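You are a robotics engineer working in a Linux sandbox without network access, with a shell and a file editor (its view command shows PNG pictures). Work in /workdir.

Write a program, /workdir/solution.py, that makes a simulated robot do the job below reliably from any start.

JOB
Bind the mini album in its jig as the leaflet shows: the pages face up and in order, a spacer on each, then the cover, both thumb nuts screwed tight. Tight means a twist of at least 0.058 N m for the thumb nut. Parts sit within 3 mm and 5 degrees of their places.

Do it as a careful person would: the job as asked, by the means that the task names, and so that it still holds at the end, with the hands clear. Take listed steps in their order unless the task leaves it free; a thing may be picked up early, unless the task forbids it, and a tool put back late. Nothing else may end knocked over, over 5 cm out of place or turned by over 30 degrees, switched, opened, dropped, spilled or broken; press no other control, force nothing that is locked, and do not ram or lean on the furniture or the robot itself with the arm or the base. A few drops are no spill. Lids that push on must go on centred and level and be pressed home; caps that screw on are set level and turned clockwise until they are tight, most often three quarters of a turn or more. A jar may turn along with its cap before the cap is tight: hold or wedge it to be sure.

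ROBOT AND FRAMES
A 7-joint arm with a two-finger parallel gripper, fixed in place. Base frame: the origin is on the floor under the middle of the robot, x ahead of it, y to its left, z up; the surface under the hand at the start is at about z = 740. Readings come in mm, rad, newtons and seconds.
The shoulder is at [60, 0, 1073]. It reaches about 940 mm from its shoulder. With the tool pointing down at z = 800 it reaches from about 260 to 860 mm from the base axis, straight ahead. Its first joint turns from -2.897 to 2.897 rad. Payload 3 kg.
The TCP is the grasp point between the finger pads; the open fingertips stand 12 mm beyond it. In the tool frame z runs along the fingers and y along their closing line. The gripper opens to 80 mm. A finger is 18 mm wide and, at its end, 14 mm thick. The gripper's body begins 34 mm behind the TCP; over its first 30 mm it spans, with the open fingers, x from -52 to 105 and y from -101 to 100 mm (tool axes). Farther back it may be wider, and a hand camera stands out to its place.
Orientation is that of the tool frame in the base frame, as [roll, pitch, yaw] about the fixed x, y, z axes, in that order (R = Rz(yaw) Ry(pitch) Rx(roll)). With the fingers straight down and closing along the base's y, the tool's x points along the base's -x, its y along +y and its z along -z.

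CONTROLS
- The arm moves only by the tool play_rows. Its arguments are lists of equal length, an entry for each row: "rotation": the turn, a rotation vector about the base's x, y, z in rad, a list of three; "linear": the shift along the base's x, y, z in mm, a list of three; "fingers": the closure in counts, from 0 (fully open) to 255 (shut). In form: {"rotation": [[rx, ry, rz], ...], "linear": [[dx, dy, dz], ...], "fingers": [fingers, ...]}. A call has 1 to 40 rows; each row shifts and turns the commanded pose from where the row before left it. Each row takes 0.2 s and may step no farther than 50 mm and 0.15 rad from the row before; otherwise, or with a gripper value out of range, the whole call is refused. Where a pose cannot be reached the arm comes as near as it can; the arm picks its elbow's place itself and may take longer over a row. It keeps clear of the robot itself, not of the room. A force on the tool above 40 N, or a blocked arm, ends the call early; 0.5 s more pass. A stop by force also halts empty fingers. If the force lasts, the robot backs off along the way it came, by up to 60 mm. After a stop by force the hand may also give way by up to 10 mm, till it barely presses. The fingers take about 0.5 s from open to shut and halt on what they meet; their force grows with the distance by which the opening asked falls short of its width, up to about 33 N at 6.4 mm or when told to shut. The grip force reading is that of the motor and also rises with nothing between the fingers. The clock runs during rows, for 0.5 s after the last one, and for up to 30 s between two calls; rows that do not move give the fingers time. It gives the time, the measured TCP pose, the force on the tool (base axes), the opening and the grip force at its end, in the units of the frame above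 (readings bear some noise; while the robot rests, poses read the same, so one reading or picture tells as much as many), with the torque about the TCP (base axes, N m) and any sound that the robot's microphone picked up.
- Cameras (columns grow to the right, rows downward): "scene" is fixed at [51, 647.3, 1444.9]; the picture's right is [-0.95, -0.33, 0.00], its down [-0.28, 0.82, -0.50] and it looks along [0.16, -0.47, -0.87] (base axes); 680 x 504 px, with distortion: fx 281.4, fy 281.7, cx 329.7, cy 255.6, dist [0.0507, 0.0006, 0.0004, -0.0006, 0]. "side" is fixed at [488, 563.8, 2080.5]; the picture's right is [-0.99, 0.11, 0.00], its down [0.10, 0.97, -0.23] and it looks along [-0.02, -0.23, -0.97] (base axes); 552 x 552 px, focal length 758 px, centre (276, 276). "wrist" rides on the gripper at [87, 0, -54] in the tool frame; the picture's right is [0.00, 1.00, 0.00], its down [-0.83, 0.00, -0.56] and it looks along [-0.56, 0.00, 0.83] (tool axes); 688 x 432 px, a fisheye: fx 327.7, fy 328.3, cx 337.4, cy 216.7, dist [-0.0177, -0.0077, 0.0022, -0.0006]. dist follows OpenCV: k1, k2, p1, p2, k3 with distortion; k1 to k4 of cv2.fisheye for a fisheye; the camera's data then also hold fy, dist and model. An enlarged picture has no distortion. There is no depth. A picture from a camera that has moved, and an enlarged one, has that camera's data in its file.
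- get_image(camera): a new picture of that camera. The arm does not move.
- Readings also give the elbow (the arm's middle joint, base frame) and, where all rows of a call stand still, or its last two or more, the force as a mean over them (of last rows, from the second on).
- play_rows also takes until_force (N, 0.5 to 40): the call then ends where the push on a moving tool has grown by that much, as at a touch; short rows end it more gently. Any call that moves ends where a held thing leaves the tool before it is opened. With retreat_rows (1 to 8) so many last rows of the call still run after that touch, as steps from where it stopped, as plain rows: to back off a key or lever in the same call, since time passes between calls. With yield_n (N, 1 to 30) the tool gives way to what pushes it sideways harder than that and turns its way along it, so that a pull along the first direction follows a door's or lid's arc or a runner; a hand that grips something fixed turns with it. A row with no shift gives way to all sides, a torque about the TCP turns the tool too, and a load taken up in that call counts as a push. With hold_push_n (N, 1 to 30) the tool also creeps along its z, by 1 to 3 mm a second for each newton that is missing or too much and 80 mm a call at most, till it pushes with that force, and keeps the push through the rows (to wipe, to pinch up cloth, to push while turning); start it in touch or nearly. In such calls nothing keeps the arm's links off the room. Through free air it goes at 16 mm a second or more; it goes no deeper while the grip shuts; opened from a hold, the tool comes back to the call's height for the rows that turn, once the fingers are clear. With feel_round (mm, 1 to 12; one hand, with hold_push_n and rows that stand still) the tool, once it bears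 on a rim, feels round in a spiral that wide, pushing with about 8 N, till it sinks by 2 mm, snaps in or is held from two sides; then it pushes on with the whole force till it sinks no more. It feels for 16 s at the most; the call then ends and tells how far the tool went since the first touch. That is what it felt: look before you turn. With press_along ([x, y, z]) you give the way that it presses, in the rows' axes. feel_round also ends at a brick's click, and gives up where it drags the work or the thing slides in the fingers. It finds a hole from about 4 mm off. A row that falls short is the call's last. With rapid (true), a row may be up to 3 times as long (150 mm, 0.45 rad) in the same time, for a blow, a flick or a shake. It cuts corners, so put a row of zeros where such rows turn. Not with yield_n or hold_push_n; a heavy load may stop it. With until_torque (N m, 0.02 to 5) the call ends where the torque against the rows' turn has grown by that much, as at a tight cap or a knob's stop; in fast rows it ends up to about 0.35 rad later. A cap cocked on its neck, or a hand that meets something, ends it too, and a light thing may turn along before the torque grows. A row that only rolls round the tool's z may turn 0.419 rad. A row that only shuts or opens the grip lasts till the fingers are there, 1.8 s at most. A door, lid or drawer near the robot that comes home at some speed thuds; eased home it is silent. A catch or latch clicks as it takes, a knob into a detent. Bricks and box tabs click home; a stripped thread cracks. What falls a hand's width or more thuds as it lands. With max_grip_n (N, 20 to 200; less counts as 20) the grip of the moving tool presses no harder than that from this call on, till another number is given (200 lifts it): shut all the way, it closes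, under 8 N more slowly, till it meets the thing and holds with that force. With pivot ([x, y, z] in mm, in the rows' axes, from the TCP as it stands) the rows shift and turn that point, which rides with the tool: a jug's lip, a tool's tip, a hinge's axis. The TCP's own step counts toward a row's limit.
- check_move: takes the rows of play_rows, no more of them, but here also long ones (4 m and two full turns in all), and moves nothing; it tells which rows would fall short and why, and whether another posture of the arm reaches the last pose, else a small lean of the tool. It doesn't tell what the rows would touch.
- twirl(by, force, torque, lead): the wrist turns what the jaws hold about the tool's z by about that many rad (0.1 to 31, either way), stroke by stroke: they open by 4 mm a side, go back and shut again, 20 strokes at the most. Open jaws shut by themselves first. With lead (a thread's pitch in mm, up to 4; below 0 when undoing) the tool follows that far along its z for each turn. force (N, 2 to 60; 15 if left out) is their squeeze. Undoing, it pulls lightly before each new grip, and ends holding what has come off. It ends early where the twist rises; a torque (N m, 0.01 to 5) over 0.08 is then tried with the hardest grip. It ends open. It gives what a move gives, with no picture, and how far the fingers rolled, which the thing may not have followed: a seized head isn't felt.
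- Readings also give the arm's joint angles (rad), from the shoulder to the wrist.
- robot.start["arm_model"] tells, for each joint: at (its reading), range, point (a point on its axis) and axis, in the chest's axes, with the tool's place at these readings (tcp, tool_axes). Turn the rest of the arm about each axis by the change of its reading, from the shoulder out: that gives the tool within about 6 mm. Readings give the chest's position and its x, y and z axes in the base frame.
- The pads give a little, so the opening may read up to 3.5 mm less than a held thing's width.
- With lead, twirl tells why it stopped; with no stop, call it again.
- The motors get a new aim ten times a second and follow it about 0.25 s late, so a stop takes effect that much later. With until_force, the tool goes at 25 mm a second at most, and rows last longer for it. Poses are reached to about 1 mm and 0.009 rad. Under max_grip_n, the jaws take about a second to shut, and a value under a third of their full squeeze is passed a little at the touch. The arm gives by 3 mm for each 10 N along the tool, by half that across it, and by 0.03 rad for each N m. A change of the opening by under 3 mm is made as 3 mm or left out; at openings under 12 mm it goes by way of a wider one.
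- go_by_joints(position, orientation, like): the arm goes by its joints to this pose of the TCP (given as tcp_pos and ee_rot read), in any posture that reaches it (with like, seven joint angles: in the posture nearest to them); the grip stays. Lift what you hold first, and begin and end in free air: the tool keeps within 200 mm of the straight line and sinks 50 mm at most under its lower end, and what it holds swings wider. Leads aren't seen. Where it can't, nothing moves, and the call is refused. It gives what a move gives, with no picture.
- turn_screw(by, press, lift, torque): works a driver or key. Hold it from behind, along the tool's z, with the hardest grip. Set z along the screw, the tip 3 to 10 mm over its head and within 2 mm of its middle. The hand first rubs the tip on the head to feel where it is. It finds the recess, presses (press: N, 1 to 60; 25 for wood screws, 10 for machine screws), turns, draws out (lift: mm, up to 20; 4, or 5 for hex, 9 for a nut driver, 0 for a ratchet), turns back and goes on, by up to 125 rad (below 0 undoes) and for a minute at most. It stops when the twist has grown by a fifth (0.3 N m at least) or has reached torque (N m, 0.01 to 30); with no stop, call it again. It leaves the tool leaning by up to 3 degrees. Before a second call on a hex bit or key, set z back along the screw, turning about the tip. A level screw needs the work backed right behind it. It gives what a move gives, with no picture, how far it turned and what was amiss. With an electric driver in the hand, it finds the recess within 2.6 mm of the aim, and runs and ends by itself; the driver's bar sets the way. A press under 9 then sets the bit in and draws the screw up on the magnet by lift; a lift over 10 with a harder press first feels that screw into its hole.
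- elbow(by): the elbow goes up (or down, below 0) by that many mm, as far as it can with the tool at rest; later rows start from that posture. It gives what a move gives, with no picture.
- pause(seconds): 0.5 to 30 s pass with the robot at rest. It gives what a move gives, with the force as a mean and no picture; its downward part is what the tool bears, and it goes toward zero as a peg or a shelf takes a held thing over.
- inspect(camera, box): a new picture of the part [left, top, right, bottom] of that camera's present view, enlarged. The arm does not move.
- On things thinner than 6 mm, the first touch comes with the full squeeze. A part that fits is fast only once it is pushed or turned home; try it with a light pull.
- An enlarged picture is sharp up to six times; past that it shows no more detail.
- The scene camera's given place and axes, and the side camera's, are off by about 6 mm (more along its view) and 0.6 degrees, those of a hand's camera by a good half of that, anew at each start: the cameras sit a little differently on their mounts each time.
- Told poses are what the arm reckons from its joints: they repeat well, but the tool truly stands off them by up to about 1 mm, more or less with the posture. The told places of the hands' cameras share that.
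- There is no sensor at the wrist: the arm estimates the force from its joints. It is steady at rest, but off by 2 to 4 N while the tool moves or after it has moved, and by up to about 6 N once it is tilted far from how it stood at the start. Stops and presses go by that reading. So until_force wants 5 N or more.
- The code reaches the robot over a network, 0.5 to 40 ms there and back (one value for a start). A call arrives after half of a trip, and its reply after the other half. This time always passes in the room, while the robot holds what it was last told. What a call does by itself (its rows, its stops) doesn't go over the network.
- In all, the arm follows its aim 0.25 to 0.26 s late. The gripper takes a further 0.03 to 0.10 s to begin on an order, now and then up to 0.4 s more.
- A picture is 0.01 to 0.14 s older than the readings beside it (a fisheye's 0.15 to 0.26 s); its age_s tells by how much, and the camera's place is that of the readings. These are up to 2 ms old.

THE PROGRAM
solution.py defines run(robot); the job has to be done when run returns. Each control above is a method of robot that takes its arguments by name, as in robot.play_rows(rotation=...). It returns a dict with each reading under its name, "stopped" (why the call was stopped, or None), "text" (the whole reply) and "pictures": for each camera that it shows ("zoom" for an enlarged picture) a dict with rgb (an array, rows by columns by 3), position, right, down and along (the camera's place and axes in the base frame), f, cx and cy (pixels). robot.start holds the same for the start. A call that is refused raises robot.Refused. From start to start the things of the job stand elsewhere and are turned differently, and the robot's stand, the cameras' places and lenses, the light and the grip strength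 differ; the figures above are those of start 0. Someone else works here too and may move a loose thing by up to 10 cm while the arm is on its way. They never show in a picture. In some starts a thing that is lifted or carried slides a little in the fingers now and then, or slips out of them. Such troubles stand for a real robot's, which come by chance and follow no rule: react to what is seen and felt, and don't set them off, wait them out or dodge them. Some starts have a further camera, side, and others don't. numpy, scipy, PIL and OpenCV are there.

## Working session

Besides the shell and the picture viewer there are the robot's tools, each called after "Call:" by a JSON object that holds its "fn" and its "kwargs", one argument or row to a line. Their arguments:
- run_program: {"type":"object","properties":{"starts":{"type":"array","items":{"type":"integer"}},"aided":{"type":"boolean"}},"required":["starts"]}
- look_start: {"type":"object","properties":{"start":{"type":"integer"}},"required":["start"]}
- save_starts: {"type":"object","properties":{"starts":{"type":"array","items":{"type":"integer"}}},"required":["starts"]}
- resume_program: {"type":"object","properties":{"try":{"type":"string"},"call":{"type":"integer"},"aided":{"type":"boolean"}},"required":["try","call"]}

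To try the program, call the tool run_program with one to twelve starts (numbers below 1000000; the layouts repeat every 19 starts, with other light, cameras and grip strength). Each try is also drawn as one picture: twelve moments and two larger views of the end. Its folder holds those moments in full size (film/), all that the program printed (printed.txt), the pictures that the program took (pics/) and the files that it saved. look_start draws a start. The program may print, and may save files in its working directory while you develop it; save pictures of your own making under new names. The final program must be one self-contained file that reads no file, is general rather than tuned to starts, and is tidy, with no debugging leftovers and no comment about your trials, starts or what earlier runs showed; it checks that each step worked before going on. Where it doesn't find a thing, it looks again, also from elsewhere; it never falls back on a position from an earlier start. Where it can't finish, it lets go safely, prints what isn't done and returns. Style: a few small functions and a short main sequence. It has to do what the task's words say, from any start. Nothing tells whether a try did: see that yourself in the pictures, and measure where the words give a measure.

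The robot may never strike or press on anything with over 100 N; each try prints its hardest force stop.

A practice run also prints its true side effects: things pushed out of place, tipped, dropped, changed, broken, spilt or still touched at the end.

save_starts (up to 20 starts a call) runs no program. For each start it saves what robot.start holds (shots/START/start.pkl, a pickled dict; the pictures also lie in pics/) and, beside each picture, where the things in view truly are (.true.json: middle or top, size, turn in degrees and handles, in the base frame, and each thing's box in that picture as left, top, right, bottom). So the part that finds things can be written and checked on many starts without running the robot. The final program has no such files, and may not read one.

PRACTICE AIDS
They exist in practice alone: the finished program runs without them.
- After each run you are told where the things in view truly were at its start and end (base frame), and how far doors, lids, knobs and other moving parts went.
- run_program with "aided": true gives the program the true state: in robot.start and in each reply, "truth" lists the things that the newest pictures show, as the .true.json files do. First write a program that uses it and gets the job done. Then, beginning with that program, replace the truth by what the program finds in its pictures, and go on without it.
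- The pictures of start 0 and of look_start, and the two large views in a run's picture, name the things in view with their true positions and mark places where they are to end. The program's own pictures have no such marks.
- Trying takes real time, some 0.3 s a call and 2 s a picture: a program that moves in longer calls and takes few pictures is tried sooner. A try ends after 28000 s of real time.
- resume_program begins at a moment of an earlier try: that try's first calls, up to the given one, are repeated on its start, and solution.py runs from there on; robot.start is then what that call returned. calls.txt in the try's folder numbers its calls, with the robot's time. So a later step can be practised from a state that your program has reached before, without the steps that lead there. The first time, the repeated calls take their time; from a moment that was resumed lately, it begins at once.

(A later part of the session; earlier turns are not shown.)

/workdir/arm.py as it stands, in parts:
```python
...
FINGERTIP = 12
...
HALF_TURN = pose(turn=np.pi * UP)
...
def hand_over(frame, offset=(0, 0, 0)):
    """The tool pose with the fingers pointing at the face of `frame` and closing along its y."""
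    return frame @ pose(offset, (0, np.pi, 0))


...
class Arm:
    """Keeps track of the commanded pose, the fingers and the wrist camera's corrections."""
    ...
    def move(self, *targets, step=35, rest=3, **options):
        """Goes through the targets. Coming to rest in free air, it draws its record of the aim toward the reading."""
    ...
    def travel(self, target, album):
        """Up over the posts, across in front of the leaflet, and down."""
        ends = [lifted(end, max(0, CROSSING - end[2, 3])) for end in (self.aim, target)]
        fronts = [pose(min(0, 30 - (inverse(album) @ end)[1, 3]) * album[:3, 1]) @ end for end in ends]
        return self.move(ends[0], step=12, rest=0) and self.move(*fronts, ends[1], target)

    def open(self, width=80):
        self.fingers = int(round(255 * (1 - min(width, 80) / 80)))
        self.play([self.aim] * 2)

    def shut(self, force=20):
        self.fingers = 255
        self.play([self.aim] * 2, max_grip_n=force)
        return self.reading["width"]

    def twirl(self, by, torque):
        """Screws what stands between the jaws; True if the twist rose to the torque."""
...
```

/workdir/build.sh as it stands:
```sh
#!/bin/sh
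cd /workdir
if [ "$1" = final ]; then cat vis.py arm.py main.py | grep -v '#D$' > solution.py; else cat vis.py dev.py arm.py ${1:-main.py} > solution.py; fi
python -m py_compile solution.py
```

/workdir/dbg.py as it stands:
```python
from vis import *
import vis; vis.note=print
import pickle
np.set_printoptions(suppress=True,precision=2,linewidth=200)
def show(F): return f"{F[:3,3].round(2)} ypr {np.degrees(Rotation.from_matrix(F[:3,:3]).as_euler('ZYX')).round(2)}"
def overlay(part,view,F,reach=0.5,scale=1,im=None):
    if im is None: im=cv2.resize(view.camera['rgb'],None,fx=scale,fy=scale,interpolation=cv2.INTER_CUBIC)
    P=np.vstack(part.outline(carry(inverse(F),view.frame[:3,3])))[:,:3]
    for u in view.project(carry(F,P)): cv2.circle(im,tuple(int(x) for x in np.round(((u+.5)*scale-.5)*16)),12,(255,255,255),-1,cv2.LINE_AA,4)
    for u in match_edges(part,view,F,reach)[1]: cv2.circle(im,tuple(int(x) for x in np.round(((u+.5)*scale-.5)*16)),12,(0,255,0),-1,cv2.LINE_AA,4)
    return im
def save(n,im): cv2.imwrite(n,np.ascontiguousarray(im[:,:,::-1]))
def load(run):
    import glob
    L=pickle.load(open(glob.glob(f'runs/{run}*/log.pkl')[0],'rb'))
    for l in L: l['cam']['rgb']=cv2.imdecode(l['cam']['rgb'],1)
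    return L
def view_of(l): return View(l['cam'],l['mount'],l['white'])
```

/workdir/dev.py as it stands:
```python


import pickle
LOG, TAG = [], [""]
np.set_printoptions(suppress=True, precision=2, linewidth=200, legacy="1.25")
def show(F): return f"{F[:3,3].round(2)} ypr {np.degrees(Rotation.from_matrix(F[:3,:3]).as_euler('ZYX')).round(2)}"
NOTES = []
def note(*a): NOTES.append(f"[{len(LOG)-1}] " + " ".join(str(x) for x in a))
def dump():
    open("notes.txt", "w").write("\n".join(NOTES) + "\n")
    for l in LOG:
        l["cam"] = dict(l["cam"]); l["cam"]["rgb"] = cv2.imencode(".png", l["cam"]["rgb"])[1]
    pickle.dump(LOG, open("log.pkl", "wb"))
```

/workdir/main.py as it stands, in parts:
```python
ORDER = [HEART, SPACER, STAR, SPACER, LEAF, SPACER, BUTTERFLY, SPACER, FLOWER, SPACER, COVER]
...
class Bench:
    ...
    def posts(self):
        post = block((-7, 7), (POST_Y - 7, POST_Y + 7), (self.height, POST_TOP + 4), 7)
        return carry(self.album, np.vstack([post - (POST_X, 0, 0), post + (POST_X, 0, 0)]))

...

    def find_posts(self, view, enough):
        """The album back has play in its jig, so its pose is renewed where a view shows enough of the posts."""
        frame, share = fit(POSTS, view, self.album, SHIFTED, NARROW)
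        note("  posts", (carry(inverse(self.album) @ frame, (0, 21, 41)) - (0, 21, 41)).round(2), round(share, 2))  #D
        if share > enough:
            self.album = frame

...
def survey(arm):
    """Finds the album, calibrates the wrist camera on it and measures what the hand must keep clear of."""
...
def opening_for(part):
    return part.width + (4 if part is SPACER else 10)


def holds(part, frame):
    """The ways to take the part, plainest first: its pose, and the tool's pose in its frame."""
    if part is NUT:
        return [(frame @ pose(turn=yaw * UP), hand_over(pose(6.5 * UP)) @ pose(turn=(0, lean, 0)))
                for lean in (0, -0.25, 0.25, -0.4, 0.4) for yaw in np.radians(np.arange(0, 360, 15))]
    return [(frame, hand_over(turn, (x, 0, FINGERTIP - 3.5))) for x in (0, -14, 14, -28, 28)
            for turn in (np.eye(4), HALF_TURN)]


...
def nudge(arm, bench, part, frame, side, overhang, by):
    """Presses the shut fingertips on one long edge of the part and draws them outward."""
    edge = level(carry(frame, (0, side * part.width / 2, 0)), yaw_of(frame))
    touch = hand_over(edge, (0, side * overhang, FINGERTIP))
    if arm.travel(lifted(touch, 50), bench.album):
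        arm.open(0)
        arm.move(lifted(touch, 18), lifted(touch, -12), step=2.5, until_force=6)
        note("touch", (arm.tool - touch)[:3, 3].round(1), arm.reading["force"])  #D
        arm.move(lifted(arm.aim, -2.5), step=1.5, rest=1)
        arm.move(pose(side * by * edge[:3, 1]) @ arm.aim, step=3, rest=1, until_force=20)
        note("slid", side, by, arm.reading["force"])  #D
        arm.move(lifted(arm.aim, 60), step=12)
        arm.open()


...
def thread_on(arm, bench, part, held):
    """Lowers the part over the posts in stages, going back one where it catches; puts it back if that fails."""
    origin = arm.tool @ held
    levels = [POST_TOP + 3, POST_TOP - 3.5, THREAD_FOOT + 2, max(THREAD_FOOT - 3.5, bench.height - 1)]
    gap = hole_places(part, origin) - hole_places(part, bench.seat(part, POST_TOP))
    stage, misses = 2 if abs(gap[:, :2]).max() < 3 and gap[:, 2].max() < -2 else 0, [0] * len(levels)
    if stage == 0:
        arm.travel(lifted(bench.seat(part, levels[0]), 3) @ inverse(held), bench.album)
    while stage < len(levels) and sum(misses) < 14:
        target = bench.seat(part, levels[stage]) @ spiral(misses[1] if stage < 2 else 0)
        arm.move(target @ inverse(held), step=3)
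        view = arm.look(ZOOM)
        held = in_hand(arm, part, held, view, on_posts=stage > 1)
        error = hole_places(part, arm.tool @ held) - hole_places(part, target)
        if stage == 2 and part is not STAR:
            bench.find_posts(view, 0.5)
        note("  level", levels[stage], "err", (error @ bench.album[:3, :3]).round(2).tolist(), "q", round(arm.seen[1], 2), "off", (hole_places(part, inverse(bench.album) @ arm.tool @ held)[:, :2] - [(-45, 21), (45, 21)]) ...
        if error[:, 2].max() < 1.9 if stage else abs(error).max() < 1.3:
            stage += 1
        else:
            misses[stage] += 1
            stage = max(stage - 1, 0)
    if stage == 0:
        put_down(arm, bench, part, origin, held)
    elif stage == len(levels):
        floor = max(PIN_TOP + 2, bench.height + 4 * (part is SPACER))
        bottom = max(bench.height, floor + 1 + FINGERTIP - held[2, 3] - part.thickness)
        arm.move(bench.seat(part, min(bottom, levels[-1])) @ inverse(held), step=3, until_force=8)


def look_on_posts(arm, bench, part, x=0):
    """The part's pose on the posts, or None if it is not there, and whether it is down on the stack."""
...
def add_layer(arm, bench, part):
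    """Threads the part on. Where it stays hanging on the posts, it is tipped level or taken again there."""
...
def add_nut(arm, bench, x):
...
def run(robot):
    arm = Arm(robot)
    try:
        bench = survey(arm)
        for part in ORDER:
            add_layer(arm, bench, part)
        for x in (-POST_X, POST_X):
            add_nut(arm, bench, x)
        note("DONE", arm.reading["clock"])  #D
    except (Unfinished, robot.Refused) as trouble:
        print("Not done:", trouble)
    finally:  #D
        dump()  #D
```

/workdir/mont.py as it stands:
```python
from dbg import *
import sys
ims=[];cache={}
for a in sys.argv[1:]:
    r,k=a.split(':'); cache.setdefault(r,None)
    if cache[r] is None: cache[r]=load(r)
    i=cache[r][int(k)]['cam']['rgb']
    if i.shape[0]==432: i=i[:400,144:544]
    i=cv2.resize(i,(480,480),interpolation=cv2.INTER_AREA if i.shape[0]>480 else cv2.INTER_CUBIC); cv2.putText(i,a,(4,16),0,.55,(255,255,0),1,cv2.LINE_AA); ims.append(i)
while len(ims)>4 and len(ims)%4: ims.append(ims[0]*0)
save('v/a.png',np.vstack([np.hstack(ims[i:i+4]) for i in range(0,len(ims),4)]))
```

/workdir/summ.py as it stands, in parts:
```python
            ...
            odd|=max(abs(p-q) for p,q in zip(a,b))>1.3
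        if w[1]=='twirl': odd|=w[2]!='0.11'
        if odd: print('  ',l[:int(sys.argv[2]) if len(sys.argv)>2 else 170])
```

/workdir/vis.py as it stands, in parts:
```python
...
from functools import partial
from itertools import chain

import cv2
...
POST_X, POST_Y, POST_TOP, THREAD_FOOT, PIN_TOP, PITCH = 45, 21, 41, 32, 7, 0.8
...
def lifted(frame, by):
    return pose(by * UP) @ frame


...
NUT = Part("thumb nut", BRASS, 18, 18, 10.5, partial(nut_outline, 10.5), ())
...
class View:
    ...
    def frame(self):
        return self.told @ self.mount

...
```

```bash
cd /workdir && cat > t38.py <<'EOF'
import glob,re,numpy as np,collections
C=collections.Counter()
for d in sorted(glob.glob('runs/02[014]_*')):
    N=open(d+'/notes.txt').read().splitlines(); n=0
    for l in N:
        w=l.split()
        if w[1]=='level': n+=1
        if w[1]=='PLACED':
            if n: C[n]+=1
            if n>10: print(d,l[:60],n)
            n=0
print(sorted(C.items()))
EOF
python t38.py; grep -E "level|posts|PLACED" runs/024_start87/notes.txt | awk -F'[][]' '$2>=60 && $2<=105' | cut -c1-150 | head -60
```

```text
runs/020_start50 [125] PLACED album cover [-0.79  0.56  0.62] ypr [-0.22 -0.2 30
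runs/021_start53 [43] PLACED star page [-0.33  0.17  0.44] ypr [-0.07  0.03   16
runs/021_start55 [97] PLACED spacer strip [-0. -0.  0.] ypr [ 0.  0. -0.] [0. 18
runs/021_start57 [64] PLACED spacer strip [-0.34  0.1  -0.03] ypr [ 0.04 -0.0 16
runs/021_start65 [75] PLACED spacer strip [ 0.23 -0.33 -0.22] ypr [-0.03  0.0 11
runs/024_start76 [122] PLACED album cover [-0.21 -0.21  1.08] ypr [-0.06 -0.3 29
runs/024_start76 [160] PLACED album cover [-0.25  0.53  1.47] ypr [-0.07 -0.3 29
runs/024_start76 [192] PLACED album cover [0.07 0.33 1.28] ypr [-0.13 -0.32 1 28
runs/024_start82 [95] PLACED spacer strip [-0.    0.45  3.61] ypr [ 0.01 -0.0 16
runs/024_start84 [90] PLACED flower page [-0.37  0.05 -0.14] ypr [-0.04  0.05 14
runs/024_start84 [118] PLACED album cover [ 0.3   0.59 -0.77] ypr [ 0.14 -0.2 18
runs/024_start87 [97] PLACED spacer strip [-0.1   0.29 -0.59] ypr [ 0.01 -0.0 14
[(2, 1), (4, 232), (5, 18), (6, 50), (7, 2), (8, 12), (10, 10), (11, 1), (14, 2), (16, 3), (18, 2), (28, 1), (29, 2), (30, 1)]
[61]   level 44 err [[-0.07, -0.3, 0.37], [-0.07, -0.22, 0.51]] q 0.87 off [[-0.07, -0.3], [-0.07, -0.22]] F 2.9 held [-0.3 -0.1  8.6] 57.0
[62]   level 37.5 err [[0.31, -0.14, 0.21], [0.31, -0.08, 0.33]] q 0.83 off [[0.31, -0.14], [0.31, -0.08]] F 2.2 held [-0.4 -0.   8.2] 57.0
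[63]   posts [-0.35  0.15  0.12] 0.91
[63]   level 34 err [[-0.28, -0.05, -0.12], [-0.28, 0.01, 0.01]] q 0.78 off [[0.07, -0.15], [0.07, -0.19]] F -0.1 held [-0.1 -0.1  8.2] 57.0
[64]   level 28.5 err [[0.06, -0.18, 0.61], [0.06, -0.19, 0.57]] q 0.81 off [[0.06, -0.18], [0.06, -0.19]] F -0.4 held [-0.2  0.1  8.1] 57.0
[65]   posts [ 0.14 -0.   -0.02] 0.99
[65] PLACED butterfly page [-0.36 -0.09  0.06] ypr [ 0.01  0.12 -0.18] [0.96, 0.96, 0.96, 0.38, 0.38] 315.3
[68]   level 44 err [[0.3, -0.18, -0.89], [0.3, -0.12, -0.62]] q 0.84 off [[0.3, -0.18], [0.3, -0.12]] F 1.3 held [-0.4 -0.2  9.1] 14.7
[69]   level 37.5 err [[-0.22, -0.22, -0.27], [-0.22, -0.2, -0.04]] q 0.87 off [[-0.22, -0.22], [-0.22, -0.2]] F 1.3 held [-0.5 -0.2  9.1] 14.7
[70]   posts [-0.12 -0.29  0.23] 0.76
[70]   level 34 err [[-0.12, -0.34, 0.25], [-0.12, -0.29, 0.47]] q 0.86 off [[-0.0, -0.03], [-0.01, -0.02]] F 3.1 held [-0.4 -0.5  9. ] 14.7
[71]   level 28.5 err [[-0.42, 0.3, 0.31], [-0.42, 0.31, 0.55]] q 0.87 off [[-0.42, 0.3], [-0.42, 0.31]] F 1.6 held [-0.5 -0.1  8.9] 14.7
[72]   posts [ 0.4   0.1  -0.18] 1.0
[72] PLACED spacer strip [-0.4   0.01 -0.32] ypr [0.01 0.01 0.  ] [0.96, 0.96, 0.03, 0.02, 0.01] 353.3
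[75]   level 44 err [[0.53, 0.56, 1.53], [0.53, 0.56, 0.87]] q 0.87 off [[0.53, 0.56], [0.53, 0.56]] F -1.3 held [-0.6 -0.1  7.5] 57.0
[76]   level 44 err [[-0.24, 0.43, -0.02], [-0.24, 0.4, 0.1]] q 0.88 off [[-0.24, 0.43], [-0.24, 0.4]] F -0.5 held [-0.9 -0.1  7.9] 57.0
[77]   level 37.5 err [[-0.72, 0.34, -0.12], [-0.72, 0.31, 0.02]] q 0.85 off [[-0.72, 0.34], [-0.72, 0.31]] F 0.5 held [-0.7 -0.1  7.6] 57.0
[78]   posts [-0.3  -0.11 -0.25] 0.93
[78]   level 34 err [[0.16, -0.18, -0.86], [0.16, -0.2, -0.74]] q 0.82 off [[0.46, -0.06], [0.46, -0.09]] F 0.3 held [-0.6 -0.1  8.1] 57.0
[79]   level 28.5 err [[0.19, -0.11, 0.56], [0.19, -0.08, 0.59]] q 0.84 off [[0.19, -0.11], [0.19, -0.08]] F 0.5 held [-0.6 -0.4  7.4] 57.0
[80]   posts [0.08 0.16 0.28] 1.0
[80] PLACED flower page [ 0.05  0.07 -0.32] ypr [ 0.07  0.09 -0.26] [0.95, 0.95, 0.95, 0.95] 392.2
[83]   level 44 err [[0.42, 0.66, 0.29], [0.41, -0.03, 0.11]] q 0.67 off [[0.42, 0.66], [0.41, -0.03]] F 2.8 held [-14.4   0.2   8.1] 14.7
[84]   level 37.5 err [[0.31, 0.02, 0.21], [0.31, 0.17, 0.07]] q 0.83 off [[0.31, 0.02], [0.31, 0.17]] F 1.8 held [-14.3  -0.4   8.5] 14.7
[85]   posts [-0.28 -0.13 -0.05] 0.63
[85]   level 34 err [[0.06, 0.1, 0.66], [0.06, 0.24, 0.48]] q 0.83 off [[0.34, 0.25], [0.34, 0.36]] F 1.9 held [-14.   -0.2   8.2] 14.7
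[86]   level 28.5 err [[0.61, -0.04, 1.26], [0.58, 0.5, 3.45]] q 0.85 off [[0.61, -0.04], [0.58, 0.5]] F 6.0 held [-14.3  -0.4   7.8] 14.7
[87]   posts [0.   0.12 0.02] 0.79
[87]   level 34 err [[-0.2, 0.3, -0.44], [-0.2, 0.16, -0.08]] q 0.84 off [[-0.21, 0.19], [-0.21, 0.03]] F -0.4 held [-14.2   0.    8. ] 14.7
[88]   level 28.5 err [[-0.16, 0.57, 2.97], [-0.16, 0.4, 3.06]] q 0.87 off [[-0.16, 0.57], [-0.16, 0.4]] F 7.4 held [-14.    0.1   7.7] 14.7
[89]   posts [ 0.19 -0.17  0.1 ] 0.81
[89]   level 34 err [[-0.05, -0.23, -0.28], [-0.05, -0.4, -0.18]] q 0.83 off [[-0.24, -0.13], [-0.24, -0.16]] F 0.2 held [-14.2  -0.3   7.8] 14.7
[90]   level 28.5 err [[-0.44, 0.05, 2.89], [-0.44, -0.0, 3.02]] q 0.85 off [[-0.44, 0.05], [-0.44, -0.0]] F 7.3 held [-14.2  -0.3   7.6] 14.7
[91]   posts [ 0.07 -0.04 -0.04] 0.79
[91]   level 34 err [[-0.23, 0.08, -0.52], [-0.23, 0.07, -0.36]] q 0.85 off [[-0.3, 0.12], [-0.3, 0.11]] F 0.3 held [-14.2  -0.4   7.9] 14.7
[92]   level 28.5 err [[-0.5, 0.6, 2.89], [-0.5, 0.55, 3.0]] q 0.86 off [[-0.5, 0.6], [-0.5, 0.55]] F 6.2 held [-14.    0.    7.8] 14.7
[93]   posts [ 0.14 -0.42  0.05] 0.76
[93]   level 34 err [[-0.24, -0.55, -0.01], [-0.24, -0.57, 0.06]] q 0.84 off [[-0.38, -0.12], [-0.38, -0.17]] F 1.0 held [-14.3  -0.2   7.8] 14.7
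[94]   level 28.5 err [[-0.12, 0.55, 2.44], [-0.12, 0.45, 2.58]] q 0.85 off [[-0.12, 0.55], [-0.12, 0.45]] F 7.6 held [-14.2  -0.    8. ] 14.7
[95]   posts [ 0.23 -0.01 -0.15] 0.77
[95]   level 34 err [[0.13, -0.45, -0.36], [0.13, -0.43, -0.28]] q 0.84 off [[-0.1, -0.42], [-0.1, -0.45]] F 0.6 held [-14.1  -0.1   8. ] 14.7
[96]   level 28.5 err [[-0.36, -0.35, 1.13], [-0.36, -0.38, 1.27]] q 0.87 off [[-0.36, -0.35], [-0.36, -0.38]] F 3.0 held [-13.9  -0.3   7.9] 14.7
[97]   posts [0.26 0.56 0.23] 0.98
[97] PLACED spacer strip [-0.1   0.29 -0.59] ypr [ 0.01 -0.03 -0.  ] [0.96, 0.58, 0.02] 446.8
[100]   level 44 err [[-0.16, 0.61, 1.21], [-0.16, 0.38, 0.5]] q 0.91 off [[-0.16, 0.61], [-0.16, 0.38]] F 2.4 held [0.1 0.1 7.7] 57.0
[101]   level 37.5 err [[-0.03, 0.37, -0.15], [-0.03, 0.13, -0.06]] q 0.93 off [[-0.03, 0.37], [-0.03, 0.13]] F 1.9 held [ 0.3 -0.2  7.6] 57.0
[102]   posts [-0.27  0.24 -0.1 ] 0.72
[102]   level 34 err [[-0.11, 0.59, 0.22], [-0.11, 0.33, 0.33]] q 0.89 off [[0.16, 0.37], [0.16, 0.07]] F 1.6 held [0.4 0.1 7.6] 57.0
[103]   level 29 err [[-0.02, -0.22, 1.94], [-0.03, 0.26, 2.51]] q 0.9 off [[-0.02, -0.22], [-0.03, 0.26]] F 7.6 held [ 0.1 -0.3  7.5] 57.0
[104]   posts [-0.11 -0.37 -0.15] 0.88
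[104]   level 34 err [[-0.12, -0.28, -0.88], [-0.13, 0.23, -0.44]] q 0.9 off [[-0.01, 0.15], [-0.02, 0.53]] F 0.9 held [ 0.1 -0.2  7.6] 57.0
[105]   level 29 err [[-0.06, 0.32, 2.33], [-0.06, 0.56, 2.46]] q 0.89 off [[-0.06, 0.32], [-0.06, 0.56]] F 6.2 held [ 0.1 -0.   7.5] 57.0
```

```bash
cd /workdir && tail -22 runs/024_start83/notes.txt | cut -c1-190; echo; tail -27 runs/024_start84/notes.txt | grep -v seen | cut -c1-190; grep -n "twirl" runs/024_start83/calls.txt | cut -c1-300
```

```text
[96] twirl 0.11 the twist at the wrist rose to the torque asked for 17.75 [438.0, 410.2, 810.4] [0.3, 0.1, 1.8] 27.7 0.92 
[96] twirl 0.11 the twist at the wrist rose to the torque asked for 0.035 [437.7, 410.6, 810.5] [-0.9, 0.2, 2.3] 28.0 0.958 
[97] PLACED thumb nut [0.65 0.   0.1 ] ypr [-0. -0. -0.] [0.96, 0.96] 653.0
[98]   seen 0.8 1.0 True [307.79 -41.61  -8.54] ypr [44.77 -0.   -0.  ]
[98] hold -1.94 [307.79 -41.61  -8.54] ypr [-0.23 -0.    0.  ] lean 0.4 0.0 1.0 [20.9 28.1  9.1 46.3 35.4]
[99] close thumb nut 1.0 [643.92 116.91 750.58] ypr [-45.  -0.   0.] twist -1.82 1.515
[99] at grip [-0.  -0.1  0.2] [-1.8, 0.0, 0.5]
[100] nut in hand [-2.67  0.1   0.34] ypr [-0.1  22.98 -0.01] [-1.7  -0.04  0.04] ypr [-0.1  22.98 -0.01] 0.52
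[101] close thumb nut 0.92 [447.85 359.87 802.35] ypr [-44.77   0.    -0.  ] twist -2.33 1.382
[101] at grip [0.4 0.2 0.2] [-1.2, -0.2, 1.0]
[102] nut in hand [-0.08 -0.56  0.15] ypr [-0.1  -0.11 -0.09] [-0.07 -0.17  0.41] ypr [-0.1  -0.11 -0.09] 0.69
[102] on tip [0.2 0.1 3.5] [-1.8, -2.4, 10.5] [0. 0.]
[102] on tip [-0.7  0.3  3.5] [-3.7, 1.5, 10.8] [-0.3  0.3]
[102] on tip [ 0.3 -0.1  0.2] [-1.3, 0.0, 2.1] [ 0.1 -0.6]
[102] twirl 0.11 None 19.722 [500.7, 347.5, 812.3] [-0.4, 1.1, 1.1] 26.9 2.066 
[102] twirl 0.11 None 18.85 [500.7, 346.6, 811.5] [-1.2, -0.3, 1.8] 28.0 2.072 
[102] twirl 0.11 the twist at the wrist rose to the torque asked for 0.209 [500.3, 346.6, 811.8] [-0.9, 0.7, 1.6] 28.0 -0.367 
[102] twirl 0.11 None 2.007 [500.6, 347.1, 811.8] [-1.3, 0.4, 1.8] 28.0 1.422 
[102] twirl 0.11 the twist at the wrist rose to the torque asked for 0.035 [500.6, 346.7, 811.8] [-1.4, -0.8, 1.7] 28.0 1.503 
[102] twirl 0.075 the twist at the wrist rose to the torque asked for 0.0 [500.8, 346.5, 811.8] [-1.3, 1.1, 0.7] 28.0 1.501 
[103] PLACED thumb nut [ 0.68 -0.   -0.96] ypr [0. 0. 0.] [0.96, 0.96] 898.6
[103] DONE 898.6

[121] nut in hand [-0.37  0.08  0.1 ] ypr [-0.23 -0.11 -0.09] [-0.4   0.29  0.23] ypr [-0.23 -0.11 -0.09] 0.58
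[121] on tip [-0.2 -0.1  0.6] [1.6, 1.6, 2.5] [0. 0.]
[121] twirl 0.11 None 19.722 [613.1, 374.5, 811.7] [0.4, -0.4, 0.4] 28.0 2.089 
[121] twirl 0.11 the twist at the wrist rose to the torque asked for 18.134 [612.8, 375.0, 810.0] [1.0, -3.2, -0.5] 28.0 0.864 
[121] twirl 0.11 the twist at the wrist rose to the torque asked for 0.035 [612.9, 375.2, 810.0] [0.7, -1.7, 0.6] 28.0 0.942 
[122] PLACED thumb nut [0.85 0.   0.61] ypr [ 0. -0. -0.] [1.0, 1.0] 733.8
[123] hold -1.22 [213.53  55.18  -7.75] ypr [59.9  -0.02  0.  ] lean 0.0 0.0 1.0 [57.1 27.  53.4 49.7 53.9]
[124] close thumb nut 0.92 [824.48 220.8  750.27] ypr [15. -0.  0.] twist -0.8 0.031
[124] at grip [ 0.1 -0.3  0.2] [1.4, -1.6, 2.3]
[124] GRASP FAILED 0.0
[125] hold -0.89 [284.95  77.36  -7.74] ypr [29.9  -0.02  0.01] lean 0.4 0.0 1.0 [26.1  5.3 21.8 45.4 29.6]
[126] close thumb nut 1.0 [886.93 182.68 750.18] ypr [-15.   0.   0.] twist -1.28 0.649
[126] at grip [-0.1 -0.4  0.2] [0.5, -1.5, 1.2]
[127] nut in hand [-2.56  0.39  0.4 ] ypr [ 0.01 23.03 -0.08] [-1.4  -0.1  -0.33] ypr [ 0.01 23.03 -0.08] 0.48
[127] STOP stopped in row 8: the force on the tool changed by as much as was asked; the commanded pos [623.1, 324.5, 810.8] [-0.1, -1.9, 0.8] 16.8 778.3
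[128] close thumb nut 0.83 [623.25 324.5  801.53] ypr [-44.9    0.01  -0.02] twist -2.1 1.19
[128] at grip [-0.2 -0.1 -0. ] [0.6, -2.2, 1.8]
[129] nut in hand [0.   0.17 0.03] ypr [-0.    0.3  -0.11] [-0.41  0.24  0.25] ypr [-0.    0.3  -0.11] 0.65
[129] on tip [ 0.2 -0.3  0.8] [1.5, -0.4, 1.2] [0. 0.]
[129] twirl 0.11 None 19.722 [677.3, 310.7, 811.2] [-0.2, -1.4, 0.1] 26.9 1.962 
[129] twirl 0.11 None 18.85 [676.6, 311.6, 810.2] [0.9, -1.0, -0.4] 28.0 1.969 
[129] twirl 0.11 the twist at the wrist rose to the torque asked for 0.035 [676.5, 311.8, 810.6] [1.7, -1.1, 0.6] 28.0 -0.663 
[129] twirl 0.11 the twist at the wrist rose to the torque asked for 0.035 [676.8, 311.4, 810.7] [2.7, -1.2, 1.5] 28.0 -0.588 
[130] PLACED thumb nut [ 0.32  0.   -0.17] ypr [ 0. -0. -0.] [1.0, 1.0] 971.0
[130] DONE 971.0
302:302 550.7 s twirl
303:303 636.4 s twirl
304:304 647.1 s twirl
341:341 773.7 s twirl
342:342 840.8 s twirl
343:343 860.2 s twirl
344:344 870.3 s twirl
345:345 881.1 s twirl
346:346 891.8 s twirl
```

```bash
cd /workdir && awk -F'[][]' '$2>=77 && $2<=102' runs/024_start82/notes.txt | grep -v seen | cut -c1-175 | head -52;  python mont.py 024_start82:78 024_start82:79 024_start82:81 024_start82:84
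```

```text
[77] hold 0.77 [ 44.24 -70.3   -1.97] ypr [-9.62 -0.01  0.09] lean 0.0 28.0 1.0 [ 3.4 13.4 28.6 27.6 81.6]
[78] close spacer strip 0.57 [ 215.29 -432.34  756.62] ypr [-145.2    -0.08    0.02] twist -2.04 0.367
[78] at grip [0.3 0.3 0.4] [-0.4, 0.0, -1.0]
[79] FAR 0.36 0.59 [ 9.02 -0.05  0.38] ypr [-0.04 -0.6   1.26]
[79]   level 44 err [[8.93, 0.01, -1.08], [8.93, 0.16, -0.37]] q 0.59 off [[8.93, 0.01], [8.93, 0.16]] F -1.2 held [18.4  0.2 10.1] 14.7
[80] FAR 0.36 0.59 [ 7.41 -0.04  0.27] ypr [-0.01 -0.3   1.44]
[80]   level 44 err [[7.35, 0.05, -0.2], [7.35, 0.14, -0.46]] q 0.59 off [[7.35, 0.05], [7.35, 0.14]] F -1.4 held [11.   0.2  9.8] 14.7
[81]   level 44 err [[3.45, 0.43, -0.84], [3.45, 0.35, -0.8]] q 0.61 off [[3.45, 0.43], [3.45, 0.35]] F -1.4 held [ 8.2  0.2 10.2] 14.7
[82]   level 44 err [[1.13, 0.54, 0.16], [1.13, 0.33, 0.09]] q 0.61 off [[1.13, 0.54], [1.13, 0.33]] F -1.3 held [ 7.1  0.4 10. ] 14.7
[83] FAR 0.34 0.7 [ 9.03 -0.02 -0.37] ypr [-0.03  0.66  0.62]
[83]   level 37.5 err [[8.97, 0.58, 3.17], [8.95, 0.3, 1.7]] q 0.7 off [[8.97, 0.58], [8.95, 0.3]] F 5.0 held [-1.9  0.3 10.5] 14.7
[84] FAR 0.42 0.7 [ 0.13  0.   -0.83] ypr [0.02 1.16 0.2 ]
[84]   level 44 err [[-0.51, 0.0, 0.8], [-0.54, -0.47, -1.22]] q 0.7 off [[-0.84, 0.31], [-0.87, -0.17]] F -1.2 held [-1.6  0.2 10.9] 14.7
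[85]   level 37.5 err [[-0.48, 0.98, 2.91], [-0.48, 0.95, 2.2]] q 0.68 off [[-0.81, 1.28], [-0.81, 1.25]] F 3.6 held [-1.4  0.4 10.9] 14.7
[86]   level 44 err [[-0.11, -0.38, 0.03], [-0.12, -0.47, 1.45]] q 0.46 off [[-0.05, -1.02], [-0.07, -1.1]] F -1.3 held [-1.7  0.1 10.2] 14.7
[87] FAR 0.46 0.71 [-0.21  0.   -0.96] ypr [-0.    1.41  0.26]
[87]   level 44 err [[-0.66, 0.75, 1.95], [-0.72, 0.44, -1.44]] q 0.71 off [[-0.6, 0.12], [-0.66, -0.19]] F -1.2 held [-1.   0.4 10.3] 14.7
[88]   level 44 err [[0.83, -0.02, -0.99], [0.76, 0.03, 2.47]] q 0.39 off [[0.88, -0.66], [0.82, -0.61]] F -1.5 held [-1.7  0.4 10.1] 14.7
[89] FAR 0.4 0.6 [-0.34 -0.06 -1.21] ypr [-0.07  1.57  0.25]
[89]   level 44 err [[-0.16, -0.11, 0.47], [-0.19, -0.04, -1.93]] q 0.6 off [[-0.1, -0.74], [-0.14, -0.68]] F -0.8 held [-1.3  0.4 11.2] 14.7
[90]   level 44 err [[0.45, -0.27, -0.42], [0.42, -0.25, 1.96]] q 0.4 off [[0.51, -0.91], [0.47, -0.89]] F -0.9 held [-1.8  0.2 10.3] 14.7
[91] FAR 0.45 0.66 [-0.11 -0.03 -1.11] ypr [-0.05  1.49 -0.02]
[91]   level 44 err [[-0.18, -0.27, -0.31], [-0.21, -0.24, -2.57]] q 0.66 off [[-0.13, -0.91], [-0.16, -0.87]] F -0.5 held [-1.6  0.2 11.5] 14.7
[92] FAR 0.46 0.67 [-0.32  0.05 -2.25] ypr [0.08 2.98 0.99]
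[92]   level 44 err [[-0.8, 0.72, 1.35], [-0.87, 0.66, -2.26]] q 0.67 off [[-0.74, 0.08], [-0.81, 0.02]] F -1.0 held [-0.9  0.3 11.4] 14.7
[93]   level 44 err [[0.63, 0.24, -1.61], [0.51, 0.36, 3.08]] q 0.46 off [[0.69, -0.4], [0.57, -0.28]] F -0.7 held [-1.5  0.1 10.4] 14.7
[94]   level 44 err [[-0.25, 0.27, 0.4], [-0.27, 0.5, 2.17]] q 0.39 off [[-0.2, -0.36], [-0.22, -0.13]] F -1.3 held [-1.6 -0.2  9.5] 14.7
[94] STOP stopped in row 5: the force on the tool changed by as much as was asked; the commanded pos [217.2, -432.4, 776.1] [-1.0, 1.5, 2.7] 14.7 440.5
[95]   posts [ 0.31 -0.09 -0.23] 1.0
[95] PLACED spacer strip [-0.    0.45  3.61] ypr [ 0.01 -0.03  0.  ] [0.03, 0.03, 0.0] 452.7
[95]   spine 0.0
[96] hold -5.25 [ 15.69 -65.35  -3.16] ypr [-9.08 -0.01  0.09] lean 0.0 14.0 1.0 [-2.6 -2.5 24.7 26.4 80.4]
[96] STOP stopped in row 21: the force on the tool changed by as much as was asked; the commanded po [234.7, -413.5, 768.3] [0.3, 0.6, 0.6] 0.0 468.6
[96] touch [ 1.  -0.1  1. ] [0.3, 0.6, 0.6]
[96] slid -1.0 25 [1.2, -1.1, 6.4]
[97] hold -9.02 [ 10.58 -88.53  -4.2 ] ypr [-9.32 -0.01  0.09] lean 0.0 -28.0 1.0 [11.4 11.4 34.2 29.4 79.4]
[98] close spacer strip 0.77 [ 222.97 -395.89  755.73] ypr [-144.7     0.24   -0.16] twist -2.21 0.513
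[98] at grip [-0.4  0.1 -0.4] [0.3, 1.0, -2.3]
[99]   level 44 err [[0.59, 0.07, -0.99], [0.59, 0.21, -0.58]] q 0.8 off [[0.59, 0.07], [0.59, 0.21]] F -1.0 held [-28.4   0.5   8.6] 14.7
[100]   level 37.5 err [[0.4, -0.19, -0.23], [0.4, -0.1, -0.6]] q 0.82 off [[0.4, -0.19], [0.4, -0.1]] F -0.5 held [-28.4   0.1   8.7] 14.7
[101]   posts [ 0.32  0.48 -0.01] 0.64
[101]   level 34 err [[0.47, -0.1, 0.71], [0.47, -0.04, 0.36]] q 0.81 off [[0.15, -0.55], [0.15, -0.56]] F -0.6 held [-28.7   0.5   8.4] 14.7
[102] FAR 0.61 0.85 [ 0.44 -0.06  0.75] ypr [-0.07 -1.28  0.27]
[102]   level 28.5 err [[-0.01, -0.49, -0.71], [-0.04, -0.66, 1.73]] q 0.85 off [[-0.01, -0.49], [-0.04, -0.66]] F -0.8 held [-28.4   0.3   7.5] 14.7
```

View /workdir/v/a.png

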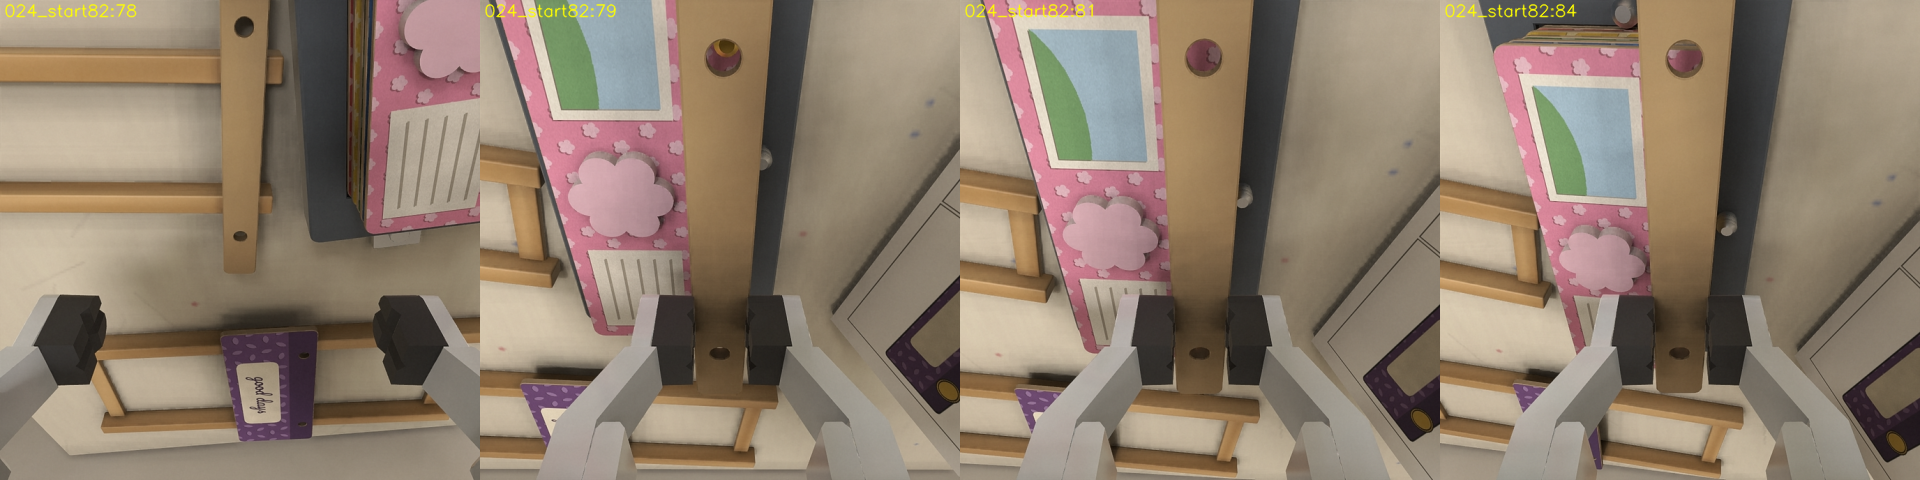

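```bash
cd /workdir && cp main.py main_v024.py && python - <<'EOF'
s=open('main.py').read()
def rep(a,b):
    global s
    assert s.count(a)==1,(a,s.count(a))
    s=s.replace(a,b)
rep('''    def find_posts(self, view, enough):
        """The album back has play in its jig, so its pose is renewed where a view shows enough of the posts."""
''','''    def find_posts(self, view, enough, rise=np.inf):
        """Renews the pose of the back, which has play in its jig, unless a binding part has lifted it by `rise`."""
''')
rep("        if share > enough:\n","        if share > enough and frame[2, 3] - self.album[2, 3] < rise:\n")
rep("bench.find_posts(view, 0.5)","bench.find_posts(view, 0.5, rise=0.8)")
rep('''    """The ways to take the part, plainest first: its pose, and the tool's pose in its frame."""
''','''    """The ways to take the part with its near end in view, plainest first: its pose, and the tool's in its frame."""
''')
rep('''    return [(frame, hand_over(turn, (x, 0, FINGERTIP - 3.5))) for x in (0, -14, 14, -28, 28)
            for turn in (np.eye(4), HALF_TURN)]
''','''    return [(frame, hand_over(turn, (x, 0, FINGERTIP - 3.5))) for x in (0, -14, -28) for turn in (np.eye(4), HALF_TURN)]
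''')
rep("lifted(touch, -12), step=2.5, until_force=6)","lifted(touch, -12), step=1.5, until_force=6)")
rep('''    arm = Arm(robot)
    try:
        bench = survey(arm)
        for part in ORDER:
            add_layer(arm, bench, part)
        for x in (-POST_X, POST_X):
            add_nut(arm, bench, x)
        note("DONE", arm.reading["clock"])  #D
    except (Unfinished, robot.Refused) as trouble:
        print("Not done:", trouble)
''','''    arm, left = Arm(robot), [*ORDER, NUT, NUT]
    try:
        bench = survey(arm)
        for part in ORDER:
            add_layer(arm, bench, part)
            left.pop(0)
        for x in (-POST_X, POST_X):
            add_nut(arm, bench, x)
            left.pop(0)
        recheck(arm, bench)  #D
        note("DONE", arm.reading["clock"])  #D
    except (Unfinished, robot.Refused) as trouble:
        print(f"Stopped: {trouble}. Not done:", ", ".join(part.name for part in left))
''')
open('main.py','w').write(s)
d=open('dev.py').read()
d+='''def recheck(arm, bench):
    for x in (-POST_X, POST_X):
        standing, _ = look_on_posts(arm, bench, NUT, x)
        grip = standing @ holds(NUT, standing)[0][1]
        arm.travel(lifted(grip, 20), bench.album); arm.open(opening_for(NUT)); arm.move(grip, step=3); arm.shut(200)
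        ok = arm.twirl(2, 0.1)
        note("RECHECK", x, ok, arm.reading.get("fingers rolled"))
        arm.open(opening_for(NUT))
    arm.move(lifted(arm.aim, 60), step=12)
'''
open('dev.py','w').write(d)
v=open('vis.py').read().replace("from itertools import chain\n","")
open('vis.py','w').write(v)
EOF
grep -n "chain" vis.py arm.py main.py; sed -i "s/if w\[1\]=='twirl': odd|=w\[2\]!='0.11'/if w[1]=='twirl': odd|=w[2] not in ('0.11','0.1')\n        if w[1]=='RECHECK': odd|=w[3]!='True' or float(w[4])>0.15/" summ.py; ./build.sh && python -m pyflakes solution.py 2>&1 | head
```

```text
python3.13: No module named pyflakes
```

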